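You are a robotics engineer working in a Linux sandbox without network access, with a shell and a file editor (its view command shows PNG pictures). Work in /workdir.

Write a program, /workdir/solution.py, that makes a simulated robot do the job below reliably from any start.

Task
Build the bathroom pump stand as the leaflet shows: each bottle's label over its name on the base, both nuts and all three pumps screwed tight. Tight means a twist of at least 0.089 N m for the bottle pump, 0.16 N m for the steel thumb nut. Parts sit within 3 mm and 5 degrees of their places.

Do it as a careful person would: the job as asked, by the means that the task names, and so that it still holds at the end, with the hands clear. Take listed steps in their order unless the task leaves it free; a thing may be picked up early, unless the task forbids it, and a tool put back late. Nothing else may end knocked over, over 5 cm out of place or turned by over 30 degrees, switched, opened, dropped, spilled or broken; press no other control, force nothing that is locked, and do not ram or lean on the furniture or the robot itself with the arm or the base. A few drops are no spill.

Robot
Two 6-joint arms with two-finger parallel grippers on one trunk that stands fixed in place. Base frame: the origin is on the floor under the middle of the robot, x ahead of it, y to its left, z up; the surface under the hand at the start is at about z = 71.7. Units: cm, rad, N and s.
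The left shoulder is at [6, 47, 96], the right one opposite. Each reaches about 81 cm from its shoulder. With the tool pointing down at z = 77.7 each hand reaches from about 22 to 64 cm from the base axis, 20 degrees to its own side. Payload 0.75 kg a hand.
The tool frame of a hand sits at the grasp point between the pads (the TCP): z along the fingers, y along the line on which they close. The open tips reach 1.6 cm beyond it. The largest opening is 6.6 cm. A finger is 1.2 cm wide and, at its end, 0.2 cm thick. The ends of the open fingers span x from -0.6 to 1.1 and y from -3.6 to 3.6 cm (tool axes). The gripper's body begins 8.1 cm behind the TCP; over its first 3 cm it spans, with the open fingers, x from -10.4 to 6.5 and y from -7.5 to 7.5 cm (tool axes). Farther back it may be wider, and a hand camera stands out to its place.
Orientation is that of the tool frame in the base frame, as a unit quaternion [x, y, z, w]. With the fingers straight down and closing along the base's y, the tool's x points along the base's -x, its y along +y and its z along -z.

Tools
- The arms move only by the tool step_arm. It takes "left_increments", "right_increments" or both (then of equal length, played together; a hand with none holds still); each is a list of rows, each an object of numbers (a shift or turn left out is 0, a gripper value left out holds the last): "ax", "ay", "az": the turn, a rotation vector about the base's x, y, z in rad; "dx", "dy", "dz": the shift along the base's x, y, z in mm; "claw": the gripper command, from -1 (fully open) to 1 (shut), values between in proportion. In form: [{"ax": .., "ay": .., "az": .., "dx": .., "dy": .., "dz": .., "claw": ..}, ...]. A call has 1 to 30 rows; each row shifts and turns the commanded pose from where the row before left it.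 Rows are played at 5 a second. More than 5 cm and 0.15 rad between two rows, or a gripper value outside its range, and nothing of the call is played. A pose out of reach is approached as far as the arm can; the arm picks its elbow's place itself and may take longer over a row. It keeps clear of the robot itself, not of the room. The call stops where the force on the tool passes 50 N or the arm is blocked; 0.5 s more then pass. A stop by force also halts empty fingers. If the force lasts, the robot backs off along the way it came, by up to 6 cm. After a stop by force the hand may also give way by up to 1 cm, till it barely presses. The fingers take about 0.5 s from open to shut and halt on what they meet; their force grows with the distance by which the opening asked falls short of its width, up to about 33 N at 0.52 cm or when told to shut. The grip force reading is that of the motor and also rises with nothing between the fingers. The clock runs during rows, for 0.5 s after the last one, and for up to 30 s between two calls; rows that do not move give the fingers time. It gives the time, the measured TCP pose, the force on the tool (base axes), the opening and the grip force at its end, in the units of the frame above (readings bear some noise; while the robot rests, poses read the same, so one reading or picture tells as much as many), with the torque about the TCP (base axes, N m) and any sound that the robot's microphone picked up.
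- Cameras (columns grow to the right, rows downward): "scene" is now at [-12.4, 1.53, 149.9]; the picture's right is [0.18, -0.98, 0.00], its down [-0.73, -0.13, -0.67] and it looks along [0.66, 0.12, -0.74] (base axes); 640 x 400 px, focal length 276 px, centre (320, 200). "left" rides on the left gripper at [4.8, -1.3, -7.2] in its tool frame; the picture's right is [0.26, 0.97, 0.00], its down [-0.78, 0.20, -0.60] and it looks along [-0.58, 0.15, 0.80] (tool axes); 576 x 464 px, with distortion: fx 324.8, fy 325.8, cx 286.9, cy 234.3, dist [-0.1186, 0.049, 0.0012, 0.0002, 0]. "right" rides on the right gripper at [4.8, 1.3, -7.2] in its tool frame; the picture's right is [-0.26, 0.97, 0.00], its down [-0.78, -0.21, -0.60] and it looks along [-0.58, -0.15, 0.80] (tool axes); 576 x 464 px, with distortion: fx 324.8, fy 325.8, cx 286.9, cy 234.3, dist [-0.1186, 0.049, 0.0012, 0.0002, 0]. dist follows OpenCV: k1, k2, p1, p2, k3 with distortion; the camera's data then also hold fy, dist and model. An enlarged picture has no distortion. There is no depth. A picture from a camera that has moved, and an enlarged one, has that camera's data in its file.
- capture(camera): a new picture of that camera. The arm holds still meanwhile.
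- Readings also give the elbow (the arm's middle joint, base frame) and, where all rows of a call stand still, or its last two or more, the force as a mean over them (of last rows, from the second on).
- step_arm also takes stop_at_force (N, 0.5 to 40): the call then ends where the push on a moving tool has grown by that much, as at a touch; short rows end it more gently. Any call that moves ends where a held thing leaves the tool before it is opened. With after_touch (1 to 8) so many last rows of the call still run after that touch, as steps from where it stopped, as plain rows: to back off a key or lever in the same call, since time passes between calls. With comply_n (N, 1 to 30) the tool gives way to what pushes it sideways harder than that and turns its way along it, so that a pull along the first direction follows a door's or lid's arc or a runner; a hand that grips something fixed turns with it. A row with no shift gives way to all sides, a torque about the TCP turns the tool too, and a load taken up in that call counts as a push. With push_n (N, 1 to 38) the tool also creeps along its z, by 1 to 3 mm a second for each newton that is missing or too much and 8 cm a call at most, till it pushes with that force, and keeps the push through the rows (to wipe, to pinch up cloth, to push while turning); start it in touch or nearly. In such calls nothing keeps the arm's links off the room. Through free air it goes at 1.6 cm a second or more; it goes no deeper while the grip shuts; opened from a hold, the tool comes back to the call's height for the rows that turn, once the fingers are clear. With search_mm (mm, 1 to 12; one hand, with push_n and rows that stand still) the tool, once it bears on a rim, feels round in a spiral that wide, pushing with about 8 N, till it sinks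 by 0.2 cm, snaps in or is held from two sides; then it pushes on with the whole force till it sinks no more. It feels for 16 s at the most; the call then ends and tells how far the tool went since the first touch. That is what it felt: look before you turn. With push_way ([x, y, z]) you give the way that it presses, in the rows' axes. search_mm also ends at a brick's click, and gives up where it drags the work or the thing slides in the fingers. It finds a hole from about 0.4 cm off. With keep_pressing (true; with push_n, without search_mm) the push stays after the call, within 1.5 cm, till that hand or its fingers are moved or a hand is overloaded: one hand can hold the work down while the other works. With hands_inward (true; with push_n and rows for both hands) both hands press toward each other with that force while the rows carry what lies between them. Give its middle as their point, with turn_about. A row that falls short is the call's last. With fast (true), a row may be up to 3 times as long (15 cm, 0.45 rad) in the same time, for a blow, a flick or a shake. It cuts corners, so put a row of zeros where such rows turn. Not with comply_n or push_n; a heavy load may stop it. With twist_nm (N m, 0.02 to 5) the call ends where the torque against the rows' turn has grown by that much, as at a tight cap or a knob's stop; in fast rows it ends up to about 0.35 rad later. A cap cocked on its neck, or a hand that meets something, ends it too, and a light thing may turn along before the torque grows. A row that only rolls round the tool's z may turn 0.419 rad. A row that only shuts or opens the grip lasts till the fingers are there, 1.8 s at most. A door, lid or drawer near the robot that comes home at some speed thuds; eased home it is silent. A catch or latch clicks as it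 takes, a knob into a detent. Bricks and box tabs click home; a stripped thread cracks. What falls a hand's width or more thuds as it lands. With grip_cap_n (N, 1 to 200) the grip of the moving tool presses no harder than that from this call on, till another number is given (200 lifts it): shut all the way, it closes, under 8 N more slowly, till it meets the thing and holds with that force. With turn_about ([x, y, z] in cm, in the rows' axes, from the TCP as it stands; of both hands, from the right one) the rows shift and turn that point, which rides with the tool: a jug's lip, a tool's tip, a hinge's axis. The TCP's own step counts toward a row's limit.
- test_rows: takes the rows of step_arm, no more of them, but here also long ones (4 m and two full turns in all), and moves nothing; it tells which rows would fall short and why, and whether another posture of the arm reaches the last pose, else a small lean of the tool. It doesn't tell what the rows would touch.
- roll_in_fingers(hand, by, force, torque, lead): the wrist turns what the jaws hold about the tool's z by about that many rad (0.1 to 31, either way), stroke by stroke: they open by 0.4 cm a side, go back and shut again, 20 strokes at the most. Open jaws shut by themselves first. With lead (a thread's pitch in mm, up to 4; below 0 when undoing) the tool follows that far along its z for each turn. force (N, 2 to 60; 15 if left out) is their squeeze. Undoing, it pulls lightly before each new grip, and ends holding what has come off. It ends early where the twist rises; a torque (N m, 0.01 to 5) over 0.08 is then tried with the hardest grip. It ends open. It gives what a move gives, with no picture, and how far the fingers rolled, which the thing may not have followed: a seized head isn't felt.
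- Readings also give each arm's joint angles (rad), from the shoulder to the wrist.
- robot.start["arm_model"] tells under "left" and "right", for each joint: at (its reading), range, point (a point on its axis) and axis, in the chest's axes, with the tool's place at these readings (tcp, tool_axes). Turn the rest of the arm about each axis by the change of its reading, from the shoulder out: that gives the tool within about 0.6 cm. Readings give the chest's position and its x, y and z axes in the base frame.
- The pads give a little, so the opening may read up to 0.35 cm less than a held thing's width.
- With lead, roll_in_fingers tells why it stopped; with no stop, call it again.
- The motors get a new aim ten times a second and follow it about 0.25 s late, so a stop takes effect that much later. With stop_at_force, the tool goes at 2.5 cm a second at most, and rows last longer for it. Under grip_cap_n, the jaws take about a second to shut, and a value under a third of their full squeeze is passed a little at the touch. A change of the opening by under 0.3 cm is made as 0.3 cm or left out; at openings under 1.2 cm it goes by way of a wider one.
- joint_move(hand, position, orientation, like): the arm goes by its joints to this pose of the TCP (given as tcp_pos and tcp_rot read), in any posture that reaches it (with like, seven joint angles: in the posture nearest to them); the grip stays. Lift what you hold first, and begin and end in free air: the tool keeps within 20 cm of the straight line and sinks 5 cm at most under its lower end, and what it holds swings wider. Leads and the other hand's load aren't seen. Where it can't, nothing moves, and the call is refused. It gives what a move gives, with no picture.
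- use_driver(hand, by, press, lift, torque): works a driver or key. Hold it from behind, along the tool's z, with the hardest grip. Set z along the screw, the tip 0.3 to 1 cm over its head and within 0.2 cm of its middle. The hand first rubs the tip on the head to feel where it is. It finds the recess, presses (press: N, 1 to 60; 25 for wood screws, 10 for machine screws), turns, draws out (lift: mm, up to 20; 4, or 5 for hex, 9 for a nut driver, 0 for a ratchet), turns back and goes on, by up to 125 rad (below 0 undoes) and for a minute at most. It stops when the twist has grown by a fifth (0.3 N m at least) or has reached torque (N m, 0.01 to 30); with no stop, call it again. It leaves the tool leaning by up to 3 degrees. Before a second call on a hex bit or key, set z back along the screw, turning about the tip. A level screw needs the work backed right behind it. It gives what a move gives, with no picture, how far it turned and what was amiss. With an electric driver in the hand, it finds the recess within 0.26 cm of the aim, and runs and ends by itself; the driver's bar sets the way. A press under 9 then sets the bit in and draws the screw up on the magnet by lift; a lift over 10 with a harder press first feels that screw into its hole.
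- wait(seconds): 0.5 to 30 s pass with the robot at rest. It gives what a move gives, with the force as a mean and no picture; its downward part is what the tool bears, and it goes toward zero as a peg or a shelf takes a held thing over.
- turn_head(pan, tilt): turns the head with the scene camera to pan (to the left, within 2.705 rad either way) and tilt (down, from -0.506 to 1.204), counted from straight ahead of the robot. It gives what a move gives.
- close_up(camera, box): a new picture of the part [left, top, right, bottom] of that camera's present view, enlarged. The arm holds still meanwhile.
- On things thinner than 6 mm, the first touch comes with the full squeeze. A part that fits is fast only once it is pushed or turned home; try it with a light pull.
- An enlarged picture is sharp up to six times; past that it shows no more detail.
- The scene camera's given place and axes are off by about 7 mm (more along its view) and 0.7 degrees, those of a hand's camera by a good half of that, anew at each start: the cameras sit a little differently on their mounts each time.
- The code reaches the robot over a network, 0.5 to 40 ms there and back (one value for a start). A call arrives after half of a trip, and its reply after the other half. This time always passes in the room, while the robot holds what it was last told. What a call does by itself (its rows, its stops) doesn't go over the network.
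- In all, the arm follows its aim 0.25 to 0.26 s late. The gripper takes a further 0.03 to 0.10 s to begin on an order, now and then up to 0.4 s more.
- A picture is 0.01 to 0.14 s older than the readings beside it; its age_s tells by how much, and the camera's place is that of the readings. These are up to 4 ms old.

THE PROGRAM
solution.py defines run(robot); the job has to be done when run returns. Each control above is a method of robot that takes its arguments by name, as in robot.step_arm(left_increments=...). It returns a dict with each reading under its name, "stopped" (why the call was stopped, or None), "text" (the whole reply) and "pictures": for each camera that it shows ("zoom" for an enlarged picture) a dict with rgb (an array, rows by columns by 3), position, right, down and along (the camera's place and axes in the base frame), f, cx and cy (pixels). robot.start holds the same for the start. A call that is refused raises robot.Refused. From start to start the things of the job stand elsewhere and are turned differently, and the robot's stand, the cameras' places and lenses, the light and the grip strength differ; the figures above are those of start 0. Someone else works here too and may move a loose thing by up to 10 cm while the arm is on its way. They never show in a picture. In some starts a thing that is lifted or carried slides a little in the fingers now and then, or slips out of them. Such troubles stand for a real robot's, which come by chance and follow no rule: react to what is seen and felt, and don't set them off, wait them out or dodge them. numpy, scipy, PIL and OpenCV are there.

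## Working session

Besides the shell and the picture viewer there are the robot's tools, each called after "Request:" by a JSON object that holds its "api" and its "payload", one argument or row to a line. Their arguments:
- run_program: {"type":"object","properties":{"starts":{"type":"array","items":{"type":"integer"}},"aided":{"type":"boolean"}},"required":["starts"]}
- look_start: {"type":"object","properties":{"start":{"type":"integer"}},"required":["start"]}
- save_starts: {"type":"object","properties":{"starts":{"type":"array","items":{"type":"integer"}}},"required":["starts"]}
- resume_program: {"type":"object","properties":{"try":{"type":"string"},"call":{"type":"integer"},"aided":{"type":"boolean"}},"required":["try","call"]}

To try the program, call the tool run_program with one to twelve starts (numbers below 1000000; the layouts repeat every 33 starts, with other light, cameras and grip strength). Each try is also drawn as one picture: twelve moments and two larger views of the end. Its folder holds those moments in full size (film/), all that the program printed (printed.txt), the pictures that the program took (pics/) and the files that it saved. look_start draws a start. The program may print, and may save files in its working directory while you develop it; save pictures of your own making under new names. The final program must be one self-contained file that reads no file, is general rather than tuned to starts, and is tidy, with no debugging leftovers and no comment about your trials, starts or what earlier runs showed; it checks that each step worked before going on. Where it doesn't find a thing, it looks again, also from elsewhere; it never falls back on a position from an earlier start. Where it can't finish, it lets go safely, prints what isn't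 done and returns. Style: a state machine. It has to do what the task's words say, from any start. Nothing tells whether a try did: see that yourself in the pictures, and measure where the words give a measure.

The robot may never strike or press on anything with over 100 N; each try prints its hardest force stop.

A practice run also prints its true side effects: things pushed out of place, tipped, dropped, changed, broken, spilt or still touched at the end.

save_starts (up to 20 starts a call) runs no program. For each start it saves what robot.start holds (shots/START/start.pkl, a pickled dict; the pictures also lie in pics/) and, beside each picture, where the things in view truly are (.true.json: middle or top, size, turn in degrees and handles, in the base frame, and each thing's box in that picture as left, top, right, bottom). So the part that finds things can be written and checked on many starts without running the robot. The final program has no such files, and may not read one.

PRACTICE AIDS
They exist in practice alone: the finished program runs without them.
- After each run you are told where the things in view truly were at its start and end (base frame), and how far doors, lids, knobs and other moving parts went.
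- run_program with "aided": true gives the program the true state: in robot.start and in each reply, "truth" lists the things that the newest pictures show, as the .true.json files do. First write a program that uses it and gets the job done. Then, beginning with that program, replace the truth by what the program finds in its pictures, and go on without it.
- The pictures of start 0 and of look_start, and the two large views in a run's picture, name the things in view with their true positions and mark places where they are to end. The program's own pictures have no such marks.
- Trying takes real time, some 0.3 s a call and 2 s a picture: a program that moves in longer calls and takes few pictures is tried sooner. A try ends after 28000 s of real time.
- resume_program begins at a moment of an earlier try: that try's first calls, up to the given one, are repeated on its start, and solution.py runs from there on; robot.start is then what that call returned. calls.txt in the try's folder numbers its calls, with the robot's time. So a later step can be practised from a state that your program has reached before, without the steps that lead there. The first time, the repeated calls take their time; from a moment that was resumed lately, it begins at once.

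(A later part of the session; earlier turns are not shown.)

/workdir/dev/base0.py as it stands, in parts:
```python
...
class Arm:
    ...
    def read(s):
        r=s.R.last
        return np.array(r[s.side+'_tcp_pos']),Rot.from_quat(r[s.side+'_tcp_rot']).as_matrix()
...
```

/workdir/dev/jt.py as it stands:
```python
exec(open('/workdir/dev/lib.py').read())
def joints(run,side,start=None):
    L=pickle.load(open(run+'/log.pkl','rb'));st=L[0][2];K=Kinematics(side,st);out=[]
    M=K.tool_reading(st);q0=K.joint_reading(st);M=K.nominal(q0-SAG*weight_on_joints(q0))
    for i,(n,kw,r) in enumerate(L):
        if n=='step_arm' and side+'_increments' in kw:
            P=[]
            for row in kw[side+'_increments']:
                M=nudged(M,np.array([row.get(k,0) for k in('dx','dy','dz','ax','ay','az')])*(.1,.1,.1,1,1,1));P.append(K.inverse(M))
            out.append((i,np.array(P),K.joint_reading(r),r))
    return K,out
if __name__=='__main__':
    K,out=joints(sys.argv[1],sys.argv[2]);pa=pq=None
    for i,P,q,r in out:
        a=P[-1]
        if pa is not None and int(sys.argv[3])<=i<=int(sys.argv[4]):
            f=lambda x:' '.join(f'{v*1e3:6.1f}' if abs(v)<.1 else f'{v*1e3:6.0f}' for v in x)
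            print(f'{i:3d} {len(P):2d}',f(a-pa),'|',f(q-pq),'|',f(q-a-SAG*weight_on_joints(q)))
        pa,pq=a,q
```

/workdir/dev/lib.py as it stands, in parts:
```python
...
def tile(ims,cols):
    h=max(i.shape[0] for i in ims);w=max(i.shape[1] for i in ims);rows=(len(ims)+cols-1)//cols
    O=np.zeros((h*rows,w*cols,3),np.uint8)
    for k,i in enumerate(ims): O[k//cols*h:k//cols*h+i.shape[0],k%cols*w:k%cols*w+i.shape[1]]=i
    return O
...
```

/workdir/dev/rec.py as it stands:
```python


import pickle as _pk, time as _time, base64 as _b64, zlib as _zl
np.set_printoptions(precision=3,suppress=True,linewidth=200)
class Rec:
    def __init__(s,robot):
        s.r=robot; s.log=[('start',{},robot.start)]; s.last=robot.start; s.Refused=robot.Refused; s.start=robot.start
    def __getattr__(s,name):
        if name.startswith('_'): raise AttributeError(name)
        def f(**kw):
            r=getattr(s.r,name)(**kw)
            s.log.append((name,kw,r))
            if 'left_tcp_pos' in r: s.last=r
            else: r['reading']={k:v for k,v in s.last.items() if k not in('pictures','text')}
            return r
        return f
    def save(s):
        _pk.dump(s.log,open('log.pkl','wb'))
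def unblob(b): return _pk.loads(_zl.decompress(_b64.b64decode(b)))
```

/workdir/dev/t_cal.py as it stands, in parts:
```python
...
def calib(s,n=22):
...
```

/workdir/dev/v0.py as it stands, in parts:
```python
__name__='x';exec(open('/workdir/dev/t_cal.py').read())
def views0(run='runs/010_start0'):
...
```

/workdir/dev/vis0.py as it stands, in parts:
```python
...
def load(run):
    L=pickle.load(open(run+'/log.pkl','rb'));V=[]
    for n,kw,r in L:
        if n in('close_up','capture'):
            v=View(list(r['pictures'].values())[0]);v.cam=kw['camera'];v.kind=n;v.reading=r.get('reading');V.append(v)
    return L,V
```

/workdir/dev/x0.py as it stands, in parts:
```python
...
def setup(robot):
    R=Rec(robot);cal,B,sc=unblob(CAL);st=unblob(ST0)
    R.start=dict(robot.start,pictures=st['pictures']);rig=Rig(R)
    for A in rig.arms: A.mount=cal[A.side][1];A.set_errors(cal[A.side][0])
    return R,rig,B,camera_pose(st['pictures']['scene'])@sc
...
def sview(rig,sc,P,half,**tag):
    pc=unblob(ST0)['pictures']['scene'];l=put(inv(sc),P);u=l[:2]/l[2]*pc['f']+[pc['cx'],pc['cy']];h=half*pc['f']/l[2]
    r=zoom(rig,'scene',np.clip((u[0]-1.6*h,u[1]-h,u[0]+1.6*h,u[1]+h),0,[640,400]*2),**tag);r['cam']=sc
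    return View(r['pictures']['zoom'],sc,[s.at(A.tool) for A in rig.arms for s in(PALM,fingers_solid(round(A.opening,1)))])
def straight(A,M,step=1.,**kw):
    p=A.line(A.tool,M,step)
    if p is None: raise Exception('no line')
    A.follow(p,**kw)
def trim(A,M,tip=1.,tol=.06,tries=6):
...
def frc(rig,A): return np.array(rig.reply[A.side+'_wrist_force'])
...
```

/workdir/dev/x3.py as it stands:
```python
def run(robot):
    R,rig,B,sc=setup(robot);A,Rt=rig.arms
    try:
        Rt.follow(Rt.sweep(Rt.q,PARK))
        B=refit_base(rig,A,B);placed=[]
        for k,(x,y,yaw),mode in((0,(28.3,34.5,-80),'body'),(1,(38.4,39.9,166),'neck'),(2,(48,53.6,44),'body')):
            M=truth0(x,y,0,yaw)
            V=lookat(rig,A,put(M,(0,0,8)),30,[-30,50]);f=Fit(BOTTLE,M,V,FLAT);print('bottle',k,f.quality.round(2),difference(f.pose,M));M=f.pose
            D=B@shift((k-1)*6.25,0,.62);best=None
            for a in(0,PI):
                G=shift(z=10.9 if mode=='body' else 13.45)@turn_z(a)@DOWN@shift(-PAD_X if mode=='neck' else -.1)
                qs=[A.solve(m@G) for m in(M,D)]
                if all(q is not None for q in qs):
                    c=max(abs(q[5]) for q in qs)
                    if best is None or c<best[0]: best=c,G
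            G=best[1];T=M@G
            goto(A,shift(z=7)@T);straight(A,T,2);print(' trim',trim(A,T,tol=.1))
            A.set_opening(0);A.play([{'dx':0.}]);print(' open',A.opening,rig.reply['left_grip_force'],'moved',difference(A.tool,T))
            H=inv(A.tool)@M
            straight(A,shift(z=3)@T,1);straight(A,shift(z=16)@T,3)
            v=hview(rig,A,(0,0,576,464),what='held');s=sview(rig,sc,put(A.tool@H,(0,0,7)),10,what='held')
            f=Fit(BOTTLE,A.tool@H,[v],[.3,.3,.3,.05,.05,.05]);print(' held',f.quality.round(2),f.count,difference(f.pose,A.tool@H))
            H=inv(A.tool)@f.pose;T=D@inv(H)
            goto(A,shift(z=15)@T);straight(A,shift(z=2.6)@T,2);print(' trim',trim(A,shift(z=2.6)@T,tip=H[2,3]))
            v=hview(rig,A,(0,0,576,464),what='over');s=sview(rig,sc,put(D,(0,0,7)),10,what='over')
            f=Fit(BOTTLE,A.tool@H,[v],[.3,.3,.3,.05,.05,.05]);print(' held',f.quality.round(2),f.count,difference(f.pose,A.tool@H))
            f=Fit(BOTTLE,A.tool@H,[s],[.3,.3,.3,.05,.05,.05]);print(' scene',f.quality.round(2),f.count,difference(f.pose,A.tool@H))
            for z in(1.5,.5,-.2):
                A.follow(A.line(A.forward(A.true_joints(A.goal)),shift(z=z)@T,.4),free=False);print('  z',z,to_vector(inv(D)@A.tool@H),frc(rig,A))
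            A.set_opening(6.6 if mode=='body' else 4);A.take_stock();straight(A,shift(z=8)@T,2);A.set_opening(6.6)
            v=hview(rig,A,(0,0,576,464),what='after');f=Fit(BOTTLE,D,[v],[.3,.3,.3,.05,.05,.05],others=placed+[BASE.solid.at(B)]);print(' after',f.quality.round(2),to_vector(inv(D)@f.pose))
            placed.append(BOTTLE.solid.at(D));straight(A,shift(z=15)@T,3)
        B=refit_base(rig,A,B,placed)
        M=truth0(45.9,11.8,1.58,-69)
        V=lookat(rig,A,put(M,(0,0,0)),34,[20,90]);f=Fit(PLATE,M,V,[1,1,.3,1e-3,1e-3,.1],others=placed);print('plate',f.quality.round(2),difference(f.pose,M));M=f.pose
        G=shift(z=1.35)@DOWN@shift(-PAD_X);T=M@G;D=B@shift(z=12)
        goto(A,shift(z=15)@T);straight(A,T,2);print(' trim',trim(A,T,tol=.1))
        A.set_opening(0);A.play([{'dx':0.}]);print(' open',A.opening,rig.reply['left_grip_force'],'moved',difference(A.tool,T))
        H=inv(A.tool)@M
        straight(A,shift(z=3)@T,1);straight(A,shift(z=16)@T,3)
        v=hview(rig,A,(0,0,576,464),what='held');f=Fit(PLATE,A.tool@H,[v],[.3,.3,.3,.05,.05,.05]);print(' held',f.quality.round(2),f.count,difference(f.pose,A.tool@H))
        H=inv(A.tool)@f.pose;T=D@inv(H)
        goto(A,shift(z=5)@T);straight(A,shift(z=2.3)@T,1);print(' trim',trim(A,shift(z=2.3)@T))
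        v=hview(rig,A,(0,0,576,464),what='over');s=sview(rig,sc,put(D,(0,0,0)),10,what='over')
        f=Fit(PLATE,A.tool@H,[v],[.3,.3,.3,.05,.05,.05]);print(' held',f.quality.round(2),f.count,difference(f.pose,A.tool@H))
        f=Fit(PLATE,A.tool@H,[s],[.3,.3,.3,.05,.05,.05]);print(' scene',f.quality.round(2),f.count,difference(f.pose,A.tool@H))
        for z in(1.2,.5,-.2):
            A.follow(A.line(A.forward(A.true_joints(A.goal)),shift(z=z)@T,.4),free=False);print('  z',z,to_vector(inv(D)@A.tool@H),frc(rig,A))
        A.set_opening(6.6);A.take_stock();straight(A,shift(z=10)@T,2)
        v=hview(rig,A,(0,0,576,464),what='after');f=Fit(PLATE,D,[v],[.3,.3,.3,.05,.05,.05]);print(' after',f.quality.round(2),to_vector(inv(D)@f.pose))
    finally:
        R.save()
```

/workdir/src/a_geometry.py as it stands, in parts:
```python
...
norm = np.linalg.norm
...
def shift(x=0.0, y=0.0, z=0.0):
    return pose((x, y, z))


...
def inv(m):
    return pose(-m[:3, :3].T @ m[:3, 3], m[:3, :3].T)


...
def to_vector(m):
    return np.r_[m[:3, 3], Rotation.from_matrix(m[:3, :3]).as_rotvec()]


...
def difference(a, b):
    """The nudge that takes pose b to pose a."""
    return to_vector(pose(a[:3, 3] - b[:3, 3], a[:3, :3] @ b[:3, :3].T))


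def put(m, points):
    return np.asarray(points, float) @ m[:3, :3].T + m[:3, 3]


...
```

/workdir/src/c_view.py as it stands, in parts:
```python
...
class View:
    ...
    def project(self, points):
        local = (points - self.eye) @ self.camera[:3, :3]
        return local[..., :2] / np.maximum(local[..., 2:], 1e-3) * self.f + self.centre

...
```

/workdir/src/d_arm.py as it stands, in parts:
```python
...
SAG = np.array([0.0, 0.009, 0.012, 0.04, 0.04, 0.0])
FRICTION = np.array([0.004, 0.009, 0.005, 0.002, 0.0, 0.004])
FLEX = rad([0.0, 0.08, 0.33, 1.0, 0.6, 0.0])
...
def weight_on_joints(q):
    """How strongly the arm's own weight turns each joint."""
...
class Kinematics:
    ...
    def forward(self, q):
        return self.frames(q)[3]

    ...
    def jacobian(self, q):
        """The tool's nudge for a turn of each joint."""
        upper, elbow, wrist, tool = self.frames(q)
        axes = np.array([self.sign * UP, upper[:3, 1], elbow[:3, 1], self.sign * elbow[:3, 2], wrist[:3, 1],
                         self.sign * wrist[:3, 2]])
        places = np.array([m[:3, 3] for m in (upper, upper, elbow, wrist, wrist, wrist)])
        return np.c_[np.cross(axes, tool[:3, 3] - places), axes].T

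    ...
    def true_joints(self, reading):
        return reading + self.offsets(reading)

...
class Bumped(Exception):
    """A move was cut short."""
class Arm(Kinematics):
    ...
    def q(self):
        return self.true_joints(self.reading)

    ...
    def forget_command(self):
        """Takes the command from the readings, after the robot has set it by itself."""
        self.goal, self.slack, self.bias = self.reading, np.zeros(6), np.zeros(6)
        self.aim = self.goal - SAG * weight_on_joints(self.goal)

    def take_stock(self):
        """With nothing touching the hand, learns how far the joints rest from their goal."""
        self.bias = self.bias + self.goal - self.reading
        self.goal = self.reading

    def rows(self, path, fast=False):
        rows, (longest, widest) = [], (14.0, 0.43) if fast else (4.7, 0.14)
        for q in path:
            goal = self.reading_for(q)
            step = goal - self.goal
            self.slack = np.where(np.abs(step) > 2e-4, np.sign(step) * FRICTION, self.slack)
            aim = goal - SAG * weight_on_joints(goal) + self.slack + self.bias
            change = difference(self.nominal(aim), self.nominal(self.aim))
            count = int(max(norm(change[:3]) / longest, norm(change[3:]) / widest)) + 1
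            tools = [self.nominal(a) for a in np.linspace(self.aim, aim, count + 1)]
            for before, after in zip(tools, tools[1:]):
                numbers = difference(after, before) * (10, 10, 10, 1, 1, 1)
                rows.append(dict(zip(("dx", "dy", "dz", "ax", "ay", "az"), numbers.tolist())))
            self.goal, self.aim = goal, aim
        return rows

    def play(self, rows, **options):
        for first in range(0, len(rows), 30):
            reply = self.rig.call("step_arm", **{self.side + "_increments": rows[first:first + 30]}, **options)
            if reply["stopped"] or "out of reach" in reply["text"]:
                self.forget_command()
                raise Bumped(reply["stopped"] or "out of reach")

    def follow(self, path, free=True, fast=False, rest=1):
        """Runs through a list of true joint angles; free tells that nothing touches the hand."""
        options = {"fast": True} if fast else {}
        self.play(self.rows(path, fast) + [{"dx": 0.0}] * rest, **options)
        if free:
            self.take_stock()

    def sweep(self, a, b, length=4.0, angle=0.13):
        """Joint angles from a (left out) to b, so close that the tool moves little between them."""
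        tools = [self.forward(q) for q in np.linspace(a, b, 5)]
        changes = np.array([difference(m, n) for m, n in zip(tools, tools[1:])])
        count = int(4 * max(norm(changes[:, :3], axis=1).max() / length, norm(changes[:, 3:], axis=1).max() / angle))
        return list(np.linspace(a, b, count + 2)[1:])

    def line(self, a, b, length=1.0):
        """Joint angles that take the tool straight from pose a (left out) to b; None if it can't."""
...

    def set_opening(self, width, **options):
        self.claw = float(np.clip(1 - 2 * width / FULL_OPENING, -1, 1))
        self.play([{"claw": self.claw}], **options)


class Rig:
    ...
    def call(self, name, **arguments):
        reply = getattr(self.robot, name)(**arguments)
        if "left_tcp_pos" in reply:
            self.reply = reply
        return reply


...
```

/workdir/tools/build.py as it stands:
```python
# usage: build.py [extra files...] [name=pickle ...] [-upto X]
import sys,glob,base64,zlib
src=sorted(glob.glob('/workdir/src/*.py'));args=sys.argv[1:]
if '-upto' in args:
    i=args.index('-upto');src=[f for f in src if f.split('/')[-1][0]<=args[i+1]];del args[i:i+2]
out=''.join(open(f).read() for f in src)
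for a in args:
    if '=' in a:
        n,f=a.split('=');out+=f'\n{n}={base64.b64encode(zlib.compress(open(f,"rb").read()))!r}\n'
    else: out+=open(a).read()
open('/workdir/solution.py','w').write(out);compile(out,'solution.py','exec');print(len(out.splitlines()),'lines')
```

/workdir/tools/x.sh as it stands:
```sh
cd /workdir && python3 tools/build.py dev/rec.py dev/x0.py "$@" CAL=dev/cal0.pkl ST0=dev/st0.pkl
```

```bash
cd /workdir && python3 - <<'E'
import pickle,numpy as np
np.set_printoptions(precision=1,suppress=True,linewidth=200)
S=pickle.load(open('runs/011_start9/out.pkl','rb'))['stair']*1e3
a=S[:,:6]-S[0,:6];q=S[:,6:]-S[0,6:]
for j in range(6):
    print(j,'cmd ',' '.join(f'{x:4.0f}' for x in a[3:55,j]));print(j,'step',' '.join(f'{x:4.1f}' for x in np.diff(q[2:55,j])))
E
```

```text
0 cmd     0    1    2    3    4    5    6    7    8    9   10   11   12   13   14   15   16   17   18   19   20   21   22   22   22   22   21   20   19   18   17   16   15   14   13   12   11   10    9    8    7    6    5    4    3    2    1    0   -1   -2   -3   -4
0 step  0.0 -0.7  2.0  0.2 -0.0  0.6  0.6 -0.0  0.5  2.2  2.6  0.6  0.1  0.2  0.1 -0.2  1.2  2.6  3.2  1.3  0.4 -0.1  1.4  0.0  0.0  0.0 -0.0 -0.0 -0.0  0.2 -0.2  0.3 -0.2  0.0 -0.4  0.1 -0.0 -0.2 -2.2 -0.6 -0.7 -2.6 -2.8 -0.1  0.0 -0.2 -2.6 -0.7  0.1 -0.8 -0.5 -0.3
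1 cmd     0    2    4    6    8   10   12   14   16   18   20   22   24   26   28   30   32   34   36   38   40   42   44   44   44   44   42   40   38   36   34   32   30   28   26   24   22   20   18   16   14   12   10    8    6    4    2    0   -2   -4   -6   -8
1 step  0.0  4.4  0.7  0.0  4.9  0.2  0.3  2.1  7.9  0.7  0.2 -0.1 -0.1  5.2  1.0  5.1  0.2  5.5  0.7 -0.6  0.4  8.0  0.0  0.0  0.0  0.0 -0.1  0.1 -0.3 -0.0 -0.3 -0.2 -0.0 -0.1 -0.6  0.3 -0.2 -0.3  0.0 -5.1 -0.2  0.7 -3.7 -3.1 -0.6 -1.0 -1.8 -3.5 -3.0 -4.9  0.7 -2.7
2 cmd     0    2    3    5    7    9   10   12   14   15   17   19   20   22   24   26   27   29   31   32   34   36   37   37   37   37   36   34   32   31   29   27   26   24   22   20   19   17   15   14   12   10    9    7    5    3    2    0   -2   -3   -5   -7
2 step  0.0  0.6  0.2  0.1  0.1  1.6  6.7  1.7 -0.6  0.3  0.3  6.7  1.6  1.9 -0.1 -0.3 -0.1  1.4  2.5  6.3 -0.5  0.7  0.2  0.0  0.0  0.0 -0.1  0.1  0.3 -0.3 -4.2  0.1 -1.0  0.2 -3.2 -0.3 -5.6 -3.0 -0.1 -0.4 -1.3 -2.1 -1.2 -5.6  0.1 -0.0 -0.2  0.4 -0.4 -0.4 -4.6 -1.1
3 cmd     0    1    2    3    4    5    6    7    8    9   10   11   12   13   14   15   16   17   18   19   20   21   22   22   22   22   21   20   19   18   17   16   15   14   13   12   11   10    9    8    7    6    5    4    3    2    1    0   -1   -2   -3   -4
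3 step  0.0  1.8 -0.8  0.3  0.2 -0.3  2.4  3.4  0.2  0.1 -0.4  1.4  1.7  0.3 -0.2  3.4  0.1 -0.1 -0.0  2.0  0.3  0.7  0.2  0.0  0.0  0.0  0.0  0.2 -0.2 -1.2 -0.1 -1.9  0.1  0.0 -0.3 -4.5 -0.3 -0.1 -0.2 -0.3 -0.3 -0.7 -0.1 -0.3 -4.4  0.2  0.1  0.1 -0.7 -7.3  0.2 -0.3
4 cmd     0    1    1    2    3    3    4    5    6    6    7    8    8    9   10   10   11   12   13   13   14   15   15   15   15   15   15   14   13   13   12   11   10   10    9    8    8    7    6    6    5    4    3    3    2    1    1    0   -1   -1   -2   -3
4 step  0.0  9.7 -3.8 -0.4  7.4 -1.9 -2.0  0.7  8.1 -0.3 -0.8 -4.3 -0.2  6.7  0.5  1.9 -2.1  5.6 -3.4 -3.8  3.7  7.1 -1.9  0.0  0.0  0.0  0.1 -2.0  2.2 -5.1  4.7 -2.0 -3.1  0.2 -0.0 -2.2  4.1 -6.9  3.3 -2.1  0.8  1.2 -0.1 -0.2 -8.1  3.5 -1.9 -0.1 -0.2 -4.7  1.6 -3.6
5 cmd     0    1    3    4    5    7    8    9   10   12   13   14   16   17   18   20   21   22   23   25   26   27   29   29   29   29   27   26   25   23   22   21   20   18   17   16   14   13   12   10    9    8    7    5    4    3    1    0   -1   -3   -4   -5
5 step  0.0 -0.3  1.3  0.0 -0.0  0.2  0.0 -0.2  0.1  2.0 11.0  0.8 -0.1  0.0  0.0  0.4 -0.4  1.6  4.5  0.8  0.2 -0.1  0.3  0.0  0.0  0.0  0.0 -0.0  0.0  0.1 -0.0 -0.5 -0.1  0.0 -0.1  0.2  0.0 -0.1 -1.3 -0.1 -0.2 -1.6 -4.9 -6.1  0.2 -0.1 -0.9 -0.2  0.1 -1.9 -0.1  0.4
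```

```bash
cd /workdir && cat > dev/t2.py <<'E'
__name__='x';exec(open('/workdir/dev/jt.py').read())
for run in('006_start0','006_start9','006_start13','010_start0','012_start0'):
  for side in('left','right'):
    K,out=joints('runs/'+run,side)
    if len(out)<10: continue
    res=np.array([q-P[-1]-SAG*weight_on_joints(q) for i,P,q,r in out]);Q=np.array([q for i,P,q,r in out]);d=np.diff(Q,axis=0);res=res[1:];W=np.array([weight_on_joints(q) for q in Q[1:]])
    o=[]
    for j in range(6):
        k=abs(d[:,j])>.012;X=np.c_[np.ones(k.sum()),-np.sign(d[k,j]),W[k,j]-W[k,j].mean()];c=np.linalg.lstsq(X,res[k,j],rcond=None)[0];e=res[k,j]-X@c
        o.append(f'{c[1]*1e3:5.1f}±{e.std()*1e3:3.1f} ({c[0]*1e3:4.1f},{c[2]*1e3:5.1f})')
    print(run[:12].ljust(12),side[0],' '.join(o))
E
python3 dev/t2.py
```

```text
006_start0   l   5.6±2.7 ( 2.1,  0.0)   7.2±4.9 ( 2.8, -2.2)   9.8±5.6 (-1.6, 13.4)   3.5±3.3 (-1.8, -4.7)   2.5±5.0 (-1.7,-29.2)   7.0±4.2 ( 1.5,  0.0)Traceback (most recent call last):
  File "/workdir/dev/t2.py", line 4, in <module>
    K,out=joints('runs/'+run,side)
          ~~~~~~^^^^^^^^^^^^^^^^^^
  File "<string>", line 10, in joints
ValueError: setting an array element with a sequence. The requested array has an inhomogeneous shape after 1 dimensions. The detected shape was (27,) + inhomogeneous part.
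```

```bash
cd /workdir && python3 - <<'E'
s=open('src/d_arm.py').read()
s=s.replace("FRICTION = np.array([0.004, 0.009, 0.005, 0.002, 0.0, 0.004])","FRICTION = np.array([0.005, 0.009, 0.009, 0.003, 0.001, 0.006])")
s=s.replace('''            self.slack = np.where(np.abs(step) > 2e-4, np.sign(step) * FRICTION, self.slack)
            aim = goal - SAG * weight_on_joints(goal) + self.slack + self.bias
''','''            slack = np.sign(step) * (np.abs(step) > 2e-4) * FRICTION
            aim = goal - SAG * weight_on_joints(goal) + slack + self.bias
''')
s=s.replace("self.goal, self.slack, self.bias = self.reading, np.zeros(6), np.zeros(6)","self.goal, self.bias = self.reading, np.zeros(6)")
s=s.replace('''    def set_opening(self''','''    def fine_step(self, q, held, target, leeway):
        """Joint angles near q that bring the frame held in the hand to its target.

        The waist and the elbow stick and slip, so they are left out where the leeway (a nudge)
        allows it.
        """
        for joints in ([3, 4], [3, 4, 5], [1, 3, 4], [1, 3, 4, 5], [0, 1, 3, 4, 5], list(range(6))):
            result = q.copy()
            for _ in range(3):
                tool = self.forward(result)
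                slope = self.jacobian(result)
                slope[:3] += np.cross(slope[3:].T, tool[:3, :3] @ held[:3, 3]).T
                miss = difference(target, tool @ held)
                result[joints] += np.linalg.lstsq(slope[:, joints] / leeway[:, None], miss / leeway)[0]
            if (np.abs(difference(target, self.forward(result) @ held)) < leeway).all():
                break
        if np.abs(result - q).max() > 0.5:
            raise Bumped("the arm has no way to its aim")
        return result

    def steer(self, held, target, leeway, tolerance, tries=6):
        """In free air, corrects the arm till the held frame is sideways within the tolerance."""
        for _ in range(tries):
            miss = difference(target, self.tool @ held)
            if norm(miss[:2]) < tolerance and (np.abs(miss[2:]) < leeway[2:]).all():
                return
            step = self.fine_step(self.q, held, target, leeway) - self.q
            step[4] *= 0.5 if abs(step[4]) < 0.006 else 1
            self.follow([self.q + step])

    def press(self, held, target, leeway, length=0.4):
        """Leads the held frame toward a target that it may not get to; gives where it got."""
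        start = self.true_joints(self.goal)
        self.follow(self.sweep(start, self.fine_step(start, held, target, leeway), length), free=False)
        return self.tool @ held

    def set_opening(self''')
open('src/d_arm.py','w').write(s)
s=open('dev/x3.py').read()
s=s.replace('''print(' trim',trim(A,T,tol=.1))''','''A.steer(shift(z=1),T@shift(z=1),LW,.1)''')
s=s.replace('''straight(A,shift(z=2.6)@T,2);print(' trim',trim(A,shift(z=2.6)@T,tip=H[2,3]))''','''straight(A,shift(z=3.2)@T,2);n=len(R.log);A.steer(H,shift(z=2.5)@D,LW,.07);print(' steer',len(R.log)-n,to_vector(inv(D)@A.tool@H))''')
s=s.replace('''straight(A,shift(z=2.3)@T,1);print(' trim',trim(A,shift(z=2.3)@T))''','''straight(A,shift(z=3)@T,1);n=len(R.log);A.steer(H,shift(z=2.2)@D,LP,.06,10);print(' steer',len(R.log)-n,to_vector(inv(D)@A.tool@H))''')
s=s.replace('''for z in(1.5,.5,-.2):
                A.follow(A.line(A.forward(A.true_joints(A.goal)),shift(z=z)@T,.4),free=False);print('  z',z,to_vector(inv(D)@A.tool@H),frc(rig,A))''','''for z in(1.4,.4,-.4):
                e=to_vector(inv(D)@A.press(H,shift(z=z)@D,LW));print('  z',z,e,frc(rig,A))
                if e[2]>max(z,0)+.4: raise Exception('blocked')''')
s=s.replace('''for z in(1.2,.5,-.2):
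            A.follow(A.line(A.forward(A.true_joints(A.goal)),shift(z=z)@T,.4),free=False);print('  z',z,to_vector(inv(D)@A.tool@H),frc(rig,A))''','''for z in(1.2,.5,-.4):
            e=to_vector(inv(D)@A.press(H,shift(z=z)@D,LP));print('  z',z,e,frc(rig,A))
            if e[2]>max(z,0)+.5: raise Exception('blocked')''')
s='LW=np.array([.02,.02,.2,.04,.04,.015]);LP=np.array([.02,.02,.2,.025,.025,.004])\n'+s
s=s.replace("(1,(38.4,39.9,166),'neck')","(1,(38.4,39.9,166),'body')")
open('dev/x3.py','w').write(s)
E
sh tools/x.sh dev/x3.py
```

```text
882 lines
```

Request:
{"api": "run_program", "payload": {
  "starts": [0],
  "aided": true
}}

```text
start 0: the program crashed; ended at 37 s after 25 calls; force stops 0; side effects: pumps shampoo is still touched; pumps shampoo does not stay where it was left; picture: runs/013_start0/film.png
truly, at the start (base frame, cm): pump stand base middle [29.8, 7.2, 78.6], turned -84.0 degrees; square shampoo bottle middle [28.3, 34.5, 78.4], turned -80.0 degrees; square conditioner bottle middle [38.4, 39.9, 78.4], turned 166.0 degrees; square body wash bottle middle [48.0, 53.6, 78.4], turned 44.0 degrees; collar plate middle [45.9, 11.8, 73.5], turned -69.0 degrees; bottle pump middle [57.9, -25.5, 74.0], turned -126.0 degrees; bottle pump middle [56.2, -11.7, 73.1], turned -173.0 degrees; bottle pump middle [35.0, -13.7, 73.1], turned 141.0 degrees; steel thumb nut middle [47.4, -40.6, 72.4], turned 93.0 degrees; steel thumb nut middle [30.1, -32.4, 72.4], turned -94.0 degrees; wooden pump holder middle [50.1, -17.8, 77.1], turned -82.0 degrees; wooden plate rest middle [45.9, 11.8, 72.5], turned -69.0 degrees; pump stand leaflet middle [68.9, 18.4, 84.9], turned -85.0 degrees
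truly, at the end (base frame, cm): pump stand base middle [29.8, 7.2, 78.6], turned -84.0 degrees; square shampoo bottle middle [29.2, 13.3, 80.5], turned -84.0 degrees; square conditioner bottle middle [38.4, 39.9, 78.4], turned 166.0 degrees; square body wash bottle middle [48.0, 53.6, 78.4], turned 44.0 degrees; collar plate middle [45.9, 11.8, 73.5], turned -69.0 degrees; bottle pump middle [57.9, -25.5, 74.0], turned -126.0 degrees; bottle pump middle [56.2, -11.7, 73.1], turned -173.0 degrees; bottle pump middle [35.0, -13.7, 73.1], turned 141.0 degrees; steel thumb nut middle [47.4, -40.6, 72.4], turned 93.0 degrees; steel thumb nut middle [30.1, -32.4, 72.4], turned -94.0 degrees; wooden plate rest middle [45.9, 11.8, 72.5], turned -69.0 degrees; wooden pump holder middle [50.1, -17.8, 77.1], turned -82.0 degrees; pump stand leaflet middle [68.9, 18.4, 84.9], turned -85.0 degrees
base 0.81 [-0.027  0.039  0.074 -0.001 -0.     0.001]
bottle 0 0.71 [ 0.033  0.039 -0.051 -0.     0.001 -0.006]
 open 4.49 33.1 moved [-0.05   0.076 -0.121 -0.001 -0.    -0.004]
 held 0.6 129 [-0.041 -0.01   0.125 -0.     0.001  0.006]
 steer 2 [ 0.003 -0.021  2.328 -0.001  0.004  0.005]
 held 0.61 128 [ 0.001 -0.011  0.013 -0.002 -0.    -0.015]
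 scene 0.91 45 [-0.023 -0.041 -0.053 -0.007  0.012 -0.013]
  z 1.4 [0.17  0.099 1.564 0.    0.003 0.002] [-3.2  3.9  4.7]
  z 0.4 [ 0.146  0.102  1.549 -0.001  0.005  0.003] [-9.9 14.3 19.5]
Traceback (most recent call last):
  File "solution.py", line 854, in run
    if e[2]>max(z,0)+.4: raise Exception('blocked')
                         ^^^^^^^^^^^^^^^^^^^^^^^^^^
Exception: blocked
```

```bash
cd /workdir && cat runs/013_start0/printed.txt
```

```text
base 0.81 [-0.027  0.039  0.074 -0.001 -0.     0.001]
bottle 0 0.71 [ 0.033  0.039 -0.051 -0.     0.001 -0.006]
 open 4.49 33.1 moved [-0.05   0.076 -0.121 -0.001 -0.    -0.004]
 held 0.6 129 [-0.041 -0.01   0.125 -0.     0.001  0.006]
 steer 2 [ 0.003 -0.021  2.328 -0.001  0.004  0.005]
 held 0.61 128 [ 0.001 -0.011  0.013 -0.002 -0.    -0.015]
 scene 0.91 45 [-0.023 -0.041 -0.053 -0.007  0.012 -0.013]
  z 1.4 [0.17  0.099 1.564 0.    0.003 0.002] [-3.2  3.9  4.7]
  z 0.4 [ 0.146  0.102  1.549 -0.001  0.005  0.003] [-9.9 14.3 19.5]
Traceback (most recent call last):
  File "solution.py", line 854, in run
    if e[2]>max(z,0)+.4: raise Exception('blocked')
                         ^^^^^^^^^^^^^^^^^^^^^^^^^^
Exception: blocked
```

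```bash
cd /workdir && cat > dev/t2.py <<'E'
__name__='x';exec(open('/workdir/dev/t_cal.py').read())
K,C,V,F,B,t=calib(0)
best=sorted([(norm(v.eye-B[:3,3]),k) for k,v in enumerate(V)])[:6];ims=[]
for d,k in best:
    v=V[k];u=v.project(put(F[k].pose,(0,0,2)));x,y=u.astype(int);c=v.rgb[max(y-75,0):y+75,max(x-75,0):x+75,::-1]
    if c.size: ims.append(cv2.resize(c,None,fx=3.5,fy=3.5,interpolation=cv2.INTER_CUBIC))
cv2.imwrite('v/a.png',tile(ims,3))
E
OMP_NUM_THREADS=1 python3 dev/t2.py
```

```text
(no output)
```

View /workdir/v/a.png

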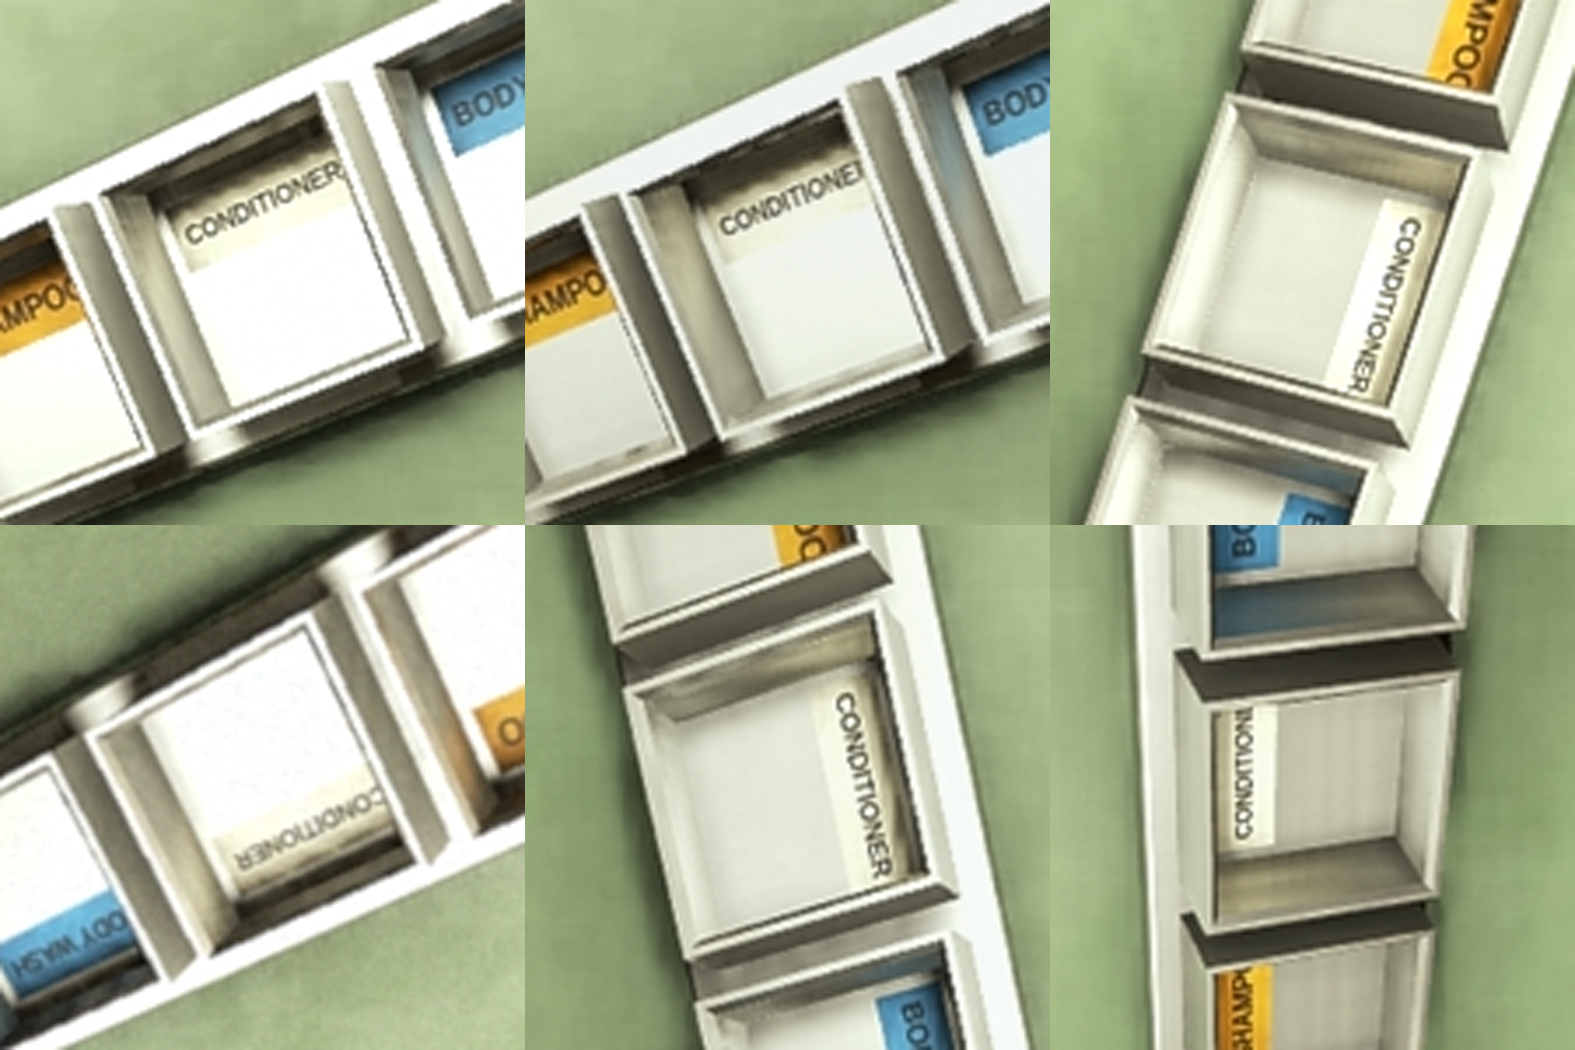

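```bash
cd /workdir && python3 dev/jt.py runs/013_start0 left 15 32
```

```text
 15  6   -5.1   -236   -265   14.4    506   -1.7 |   -0.8   -238   -264   19.7    514   -7.4 |    5.3    4.1   13.2   -5.9    1.2    0.6
 18  7    455    515   -547  -15.1   36.2    382 |    451    508   -550  -10.9   41.8    379 |    0.8   -8.8    9.8   -1.8    6.8   -2.4
 19  7   -4.9    145    230    8.3   -364    2.7 |    1.4    144    214    3.6   -372   11.0 |    7.1  -10.2   -4.3   -6.5   -0.7    5.9
 20  2   -0.0   16.3   -8.8   -9.4   -6.8   -6.0 |   -0.4   20.6   -0.2   -7.0   -1.6   -1.9 |    6.7   -6.0    4.5   -4.1    4.6   10.0
 21  2    0.0   -9.0    0.0   10.2   -7.8    0.0 |    0.1   -0.2    0.6    4.8   -8.4   -0.3 |    6.8    2.8    5.1   -9.4    4.0    9.7
 24  4    0.0   31.7    0.3   -6.7  -16.5    0.0 |    0.0   19.1   -0.5   -1.2  -19.4   -2.2 |    6.9   -9.9    4.4   -3.9    1.1    7.5
 25  4    0.0   24.4    0.3    3.1  -18.3    0.0 |   -0.6    1.7   -2.2    0.4    2.9    0.5 |    6.3  -32.6    2.0   -6.7   22.3    8.1
```

```bash
cd /workdir && cat > dev/x4.py <<'E'
def run(robot):
    R,rig,B,sc=setup(robot);A,Rt=rig.arms
    try:
        T=A.tool
        r=rig.call('step_arm',left_increments=[{'dx':0.}]*2,push_n=6,search_mm=3)
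        print(r['stopped'],[l for l in r['text'].split('\n') if not l.startswith(('left_','right_','chest','head'))]);print(difference(A.tool,T))
    finally:
        R.save()
E
sh tools/x.sh dev/x4.py
```

```text
835 lines
```

Request:
{"api": "resume_program", "payload": {
  "try": "013_start0",
  "call": 24,
  "aided": true
}}

```text
start 0: the program ran to its end; ended at 44 s after 1 calls; force stops 0; side effects: pumps shampoo is still touched; picture: runs/014_start0/film.png
truly, at the start (base frame, cm): pump stand base middle [29.8, 7.2, 78.6], turned -84.0 degrees; square shampoo bottle middle [28.3, 34.5, 78.4], turned -80.0 degrees; square conditioner bottle middle [38.4, 39.9, 78.4], turned 166.0 degrees; square body wash bottle middle [48.0, 53.6, 78.4], turned 44.0 degrees; collar plate middle [45.9, 11.8, 73.5], turned -69.0 degrees; bottle pump middle [57.9, -25.5, 74.0], turned -126.0 degrees; bottle pump middle [56.2, -11.7, 73.1], turned -173.0 degrees; bottle pump middle [35.0, -13.7, 73.1], turned 141.0 degrees; steel thumb nut middle [47.4, -40.6, 72.4], turned 93.0 degrees; steel thumb nut middle [30.1, -32.4, 72.4], turned -94.0 degrees; wooden pump holder middle [50.1, -17.8, 77.1], turned -82.0 degrees; wooden plate rest middle [45.9, 11.8, 72.5], turned -69.0 degrees; pump stand leaflet middle [68.9, 18.4, 84.9], turned -85.0 degrees
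truly, at the end (base frame, cm): pump stand base middle [29.8, 7.2, 78.6], turned -84.0 degrees; square shampoo bottle middle [29.1, 13.3, 79.2], turned -84.0 degrees; square conditioner bottle middle [38.4, 39.9, 78.4], turned 166.0 degrees; square body wash bottle middle [48.0, 53.6, 78.4], turned 44.0 degrees; collar plate middle [45.9, 11.8, 73.5], turned -69.0 degrees; bottle pump middle [57.9, -25.5, 74.0], turned -126.0 degrees; bottle pump middle [56.2, -11.7, 73.1], turned -173.0 degrees; bottle pump middle [35.0, -13.7, 73.1], turned 141.0 degrees; steel thumb nut middle [47.4, -40.6, 72.4], turned 93.0 degrees; steel thumb nut middle [30.1, -32.4, 72.4], turned -94.0 degrees; wooden plate rest middle [45.9, 11.8, 72.5], turned -69.0 degrees; wooden pump holder middle [50.1, -17.8, 77.1], turned -82.0 degrees; pump stand leaflet middle [68.9, 18.4, 84.9], turned -85.0 degrees
stopped in row 2 (left hand): it sank and bears again, or is held from two sides; the commanded pose is now the measured one ['clock: 43.8', "left joints allow a turn about the tool's z of: [2.443, -3.491]", 'the left tool went since the first touch: [-0.09, 0.01, -1.36]', 'stopped in row 2 (left hand): it sank and bears again, or is held from two sides; the commanded pose is now the measured one']
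[-0.082  0.024 -1.366  0.001 -0.005  0.006]
```

```bash
cd /workdir && cat >> dev/x0.py <<'E'
LW=np.array([.02,.02,.2,.04,.04,.015]);LP=np.array([.02,.02,.2,.025,.025,.004]);LN=np.array([.02,.02,.15,.03,.03,.3])
def said(r): return [l for l in r['text'].split('\n') if not l.startswith(('left_','right_','chest','head','clock')) and 'joints allow' not in l]
def seat(rig,A,H,D,stops,L,taps=2,tol=.06,mm=3):
    "stops: heights at which it may hang, descending"
    for k in range(taps):
        n=len(rig.robot.log);A.steer(H,shift(z=stops[0]+.4)@D,L,tol,8);print('  steer',len(rig.robot.log)-n,to_vector(inv(D)@A.tool@H))
        z=max(stops[-1]-.8,-.3);e=to_vector(inv(D)@A.press(H,shift(z=z)@D,L));print('  z',z,e,frc(rig,A))
        if e[2]<stops[-1]-.3: break
        if k<taps-1: A.press(H,shift(z=stops[0]+.4)@D,L);A.take_stock()
    else:
        t=rig.reply['clock'];r=rig.call('step_arm',**{A.side+'_increments':[{'dx':0.}]*2},push_n=5,search_mm=mm);A.forget_command()
        e=to_vector(inv(D)@A.tool@H);print('  search',round(rig.reply['clock']-t,1),said(r)[0],e)
        A.play([{'dx':0.}]*2);print('  rest',to_vector(inv(D)@A.tool@H),frc(rig,A))
    if e[2]>.1:
        e=to_vector(inv(D)@A.press(H,shift(z=-.3)@D,L));print('  down',e,frc(rig,A))
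    return e
E
python3 - <<'E'
s=open('/workdir/dev/x3.py').read()
s=s[s.index('def run'):]
a=s.index("n=len(R.log);A.steer(H,shift(z=2.5)");b=s.index("            A.set_opening(6.6 if")
s=s[:a]+"e=seat(rig,A,H,D,(1.9,1.4),LW)\n            if e[2]>.3: raise Exception('blocked')\n"+s[b:]
a=s.index("n=len(R.log);A.steer(H,shift(z=2.2)");b=s.index("        A.set_opening(6.6);A.take_stock();straight(A,shift(z=10)")
s=s[:a]+"sview(rig,sc,put(D,(0,0,0)),10,what='over');e=seat(rig,A,H,D,(2.0,1.8),LP,3);sview(rig,sc,put(D,(0,0,0)),10,what='over')\n        if e[2]>.5: raise Exception('blocked')\n"+s[b:]
s=s.replace("(k-1)*6.25,0,.62","(k-1)*6.25,0,.8")
open('/workdir/dev/x3.py','w').write(s)
E
sh tools/x.sh dev/x3.py
```

```text
887 lines
```

Request:
{"api": "run_program", "payload": {
  "starts": [0],
  "aided": true
}}

```text
start 0: the program ran to its end; ended at 179 s after 128 calls; force stops 0; side effects: none; picture: runs/015_start0/film.png
truly, at the start (base frame, cm): pump stand base middle [29.8, 7.2, 78.6], turned -84.0 degrees; square shampoo bottle middle [28.3, 34.5, 78.4], turned -80.0 degrees; square conditioner bottle middle [38.4, 39.9, 78.4], turned 166.0 degrees; square body wash bottle middle [48.0, 53.6, 78.4], turned 44.0 degrees; collar plate middle [45.9, 11.8, 73.5], turned -69.0 degrees; bottle pump middle [57.9, -25.5, 74.0], turned -126.0 degrees; bottle pump middle [56.2, -11.7, 73.1], turned -173.0 degrees; bottle pump middle [35.0, -13.7, 73.1], turned 141.0 degrees; steel thumb nut middle [47.4, -40.6, 72.4], turned 93.0 degrees; steel thumb nut middle [30.1, -32.4, 72.4], turned -94.0 degrees; wooden pump holder middle [50.1, -17.8, 77.1], turned -82.0 degrees; wooden plate rest middle [45.9, 11.8, 72.5], turned -69.0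 degrees; pump stand leaflet middle [68.9, 18.4, 84.9], turned -85.0 degrees
truly, at the end (base frame, cm): pump stand base middle [29.8, 7.2, 78.6], turned -84.0 degrees; square shampoo bottle middle [29.1, 13.4, 79.2], turned -84.0 degrees; square conditioner bottle middle [29.8, 7.2, 79.2], turned -84.0 degrees; square body wash bottle middle [30.5, 1.1, 79.2], turned -83.0 degrees; collar plate middle [29.7, 7.2, 84.0], turned -84.0 degrees; bottle pump middle [57.9, -25.5, 74.0], turned -126.0 degrees; bottle pump middle [56.2, -11.7, 73.1], turned -173.0 degrees; bottle pump middle [35.0, -13.7, 73.1], turned 141.0 degrees; steel thumb nut middle [47.4, -40.6, 72.4], turned 93.0 degrees; steel thumb nut middle [30.1, -32.4, 72.4], turned -94.0 degrees; wooden plate rest middle [45.9, 11.8, 72.5], turned -69.0 degrees; wooden pump holder middle [50.1, -17.8, 77.1], turned -82.0 degrees; pump stand leaflet middle [68.9, 18.4, 84.9], turned -85.0 degrees
base 0.8 [-0.04   0.047  0.069 -0.     0.     0.001]
bottle 0 0.72 [ 0.025  0.051 -0.052 -0.     0.001 -0.005]
 open 4.49 33.1 moved [-0.059  0.084 -0.126  0.002  0.002 -0.003]
 held 0.62 129 [-0.077 -0.003  0.125  0.001  0.004  0.01 ]
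  steer 6 [-0.024  0.053  2.398 -0.003  0.008 -0.002]
  z 0.5999999999999999 [ 0.094  0.012  0.66  -0.01   0.016 -0.001] [-1.1 -0.6  3.5]
  down [ 0.021 -0.034  0.014 -0.014  0.021  0.001] [-5.6  8.3  8.9]
 after 0.66 [-0.065 -0.122 -0.184 -0.011  0.007 -0.002]
bottle 1 0.7 [ 0.07  -0.061 -0.1   -0.     0.    -0.016]
 open 4.49 32.8 moved [-0.028  0.04  -0.059 -0.004  0.002  0.003]
 held 0.69 129 [ 0.038  0.012  0.109 -0.002  0.001  0.008]
  steer 4 [-0.026 -0.044  2.335 -0.004  0.009 -0.001]
  z 0.5999999999999999 [ 0.122  0.031  0.626 -0.005  0.012 -0.001] [-0.2  0.2  4.3]
  down [ 0.036 -0.005 -0.007 -0.009  0.019 -0.   ] [-3.7  7.4  8. ]
 after 0.77 [ 0.098  0.035 -0.166  0.005 -0.008 -0.001]
bottle 2 0.75 [ 0.147 -0.103 -0.18  -0.     0.    -0.005]
 open 4.49 33.0 moved [ 0.    -0.031  0.029 -0.003  0.004 -0.001]
 held 0.55 128 [ 0.052 -0.034  0.152 -0.004 -0.001  0.021]
  steer 1 [ 0.023  0.023  2.251 -0.005  0.004  0.006]
  z 0.5999999999999999 [-0.013  0.021  1.314 -0.008  0.01   0.006] [-5.8 10.7 10.1]
  steer 8 [ 0.085 -0.028  2.256 -0.007  0.002  0.004]
  z 0.5999999999999999 [ 0.139  0.118  1.647 -0.003  0.004  0.002] [-1.  -1.4  7.2]
  search 11.4 the left tool went since the first touch: [-0.14, 0.45, -1.65] [ 0.174 -0.041  0.015 -0.01  -0.045  0.033]
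  rest [ 0.174 -0.041  0.015 -0.01  -0.045  0.033] [ 2.4 -3.3  0.4]
 after 0.72 [-0.04  -0.048 -0.194 -0.009  0.002  0.009]
base 0.73 [ 0.039 -0.032 -0.033 -0.    -0.001 -0.   ]
no ik left [46.251  5.754 98.178]
plate 0.81 [ 0.016 -0.078 -0.006 -0.    -0.     0.003]
 open 4.72 33.3 moved [ 0.076  0.045  0.055  0.003 -0.005 -0.009]
 held 0.92 110 [ 0.091  0.035  0.113  0.001 -0.005 -0.001]
  steer 8 [ 0.032  0.114  2.439 -0.009  0.009  0.001]
  z 1.0 [ 0.245  0.139  2.264 -0.012  0.002  0.005] [-6.2 10.8 16.8]
  steer 1 [ 0.031  0.051  2.333 -0.015  0.011  0.002]
  z 1.0 [ 0.003  0.143  1.664  0.004 -0.004  0.008] [ 2.8 -3.1 13.4]
  steer 2 [-0.055 -0.01   2.439 -0.001 -0.015 -0.003]
  z 1.0 [-0.102 -0.072  1.392 -0.006 -0.006 -0.002] [-1.1  2.7  5.5]
  down [-0.04  -0.033  0.116 -0.01   0.003 -0.001] [-1.8  3.7  5.2]
 after 0.77 [ 0.005 -0.064  0.109 -0.01   0.007 -0.007]
```

```bash
cd /workdir && head -45 runs/015_start0/printed.txt
```

```text
base 0.8 [-0.04   0.047  0.069 -0.     0.     0.001]
bottle 0 0.72 [ 0.025  0.051 -0.052 -0.     0.001 -0.005]
 open 4.49 33.1 moved [-0.059  0.084 -0.126  0.002  0.002 -0.003]
 held 0.62 129 [-0.077 -0.003  0.125  0.001  0.004  0.01 ]
  steer 6 [-0.024  0.053  2.398 -0.003  0.008 -0.002]
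  z 0.5999999999999999 [ 0.094  0.012  0.66  -0.01   0.016 -0.001] [-1.1 -0.6  3.5]
  down [ 0.021 -0.034  0.014 -0.014  0.021  0.001] [-5.6  8.3  8.9]
 after 0.66 [-0.065 -0.122 -0.184 -0.011  0.007 -0.002]
bottle 1 0.7 [ 0.07  -0.061 -0.1   -0.     0.    -0.016]
 open 4.49 32.8 moved [-0.028  0.04  -0.059 -0.004  0.002  0.003]
 held 0.69 129 [ 0.038  0.012  0.109 -0.002  0.001  0.008]
  steer 4 [-0.026 -0.044  2.335 -0.004  0.009 -0.001]
  z 0.5999999999999999 [ 0.122  0.031  0.626 -0.005  0.012 -0.001] [-0.2  0.2  4.3]
  down [ 0.036 -0.005 -0.007 -0.009  0.019 -0.   ] [-3.7  7.4  8. ]
 after 0.77 [ 0.098  0.035 -0.166  0.005 -0.008 -0.001]
bottle 2 0.75 [ 0.147 -0.103 -0.18  -0.     0.    -0.005]
 open 4.49 33.0 moved [ 0.    -0.031  0.029 -0.003  0.004 -0.001]
 held 0.55 128 [ 0.052 -0.034  0.152 -0.004 -0.001  0.021]
  steer 1 [ 0.023  0.023  2.251 -0.005  0.004  0.006]
  z 0.5999999999999999 [-0.013  0.021  1.314 -0.008  0.01   0.006] [-5.8 10.7 10.1]
  steer 8 [ 0.085 -0.028  2.256 -0.007  0.002  0.004]
  z 0.5999999999999999 [ 0.139  0.118  1.647 -0.003  0.004  0.002] [-1.  -1.4  7.2]
  search 11.4 the left tool went since the first touch: [-0.14, 0.45, -1.65] [ 0.174 -0.041  0.015 -0.01  -0.045  0.033]
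  rest [ 0.174 -0.041  0.015 -0.01  -0.045  0.033] [ 2.4 -3.3  0.4]
 after 0.72 [-0.04  -0.048 -0.194 -0.009  0.002  0.009]
base 0.73 [ 0.039 -0.032 -0.033 -0.    -0.001 -0.   ]
no ik left [46.251  5.754 98.178]
plate 0.81 [ 0.016 -0.078 -0.006 -0.    -0.     0.003]
 open 4.72 33.3 moved [ 0.076  0.045  0.055  0.003 -0.005 -0.009]
 held 0.92 110 [ 0.091  0.035  0.113  0.001 -0.005 -0.001]
  steer 8 [ 0.032  0.114  2.439 -0.009  0.009  0.001]
  z 1.0 [ 0.245  0.139  2.264 -0.012  0.002  0.005] [-6.2 10.8 16.8]
  steer 1 [ 0.031  0.051  2.333 -0.015  0.011  0.002]
  z 1.0 [ 0.003  0.143  1.664  0.004 -0.004  0.008] [ 2.8 -3.1 13.4]
  steer 2 [-0.055 -0.01   2.439 -0.001 -0.015 -0.003]
  z 1.0 [-0.102 -0.072  1.392 -0.006 -0.006 -0.002] [-1.1  2.7  5.5]
  down [-0.04  -0.033  0.116 -0.01   0.003 -0.001] [-1.8  3.7  5.2]
 after 0.77 [ 0.005 -0.064  0.109 -0.01   0.007 -0.007]
```

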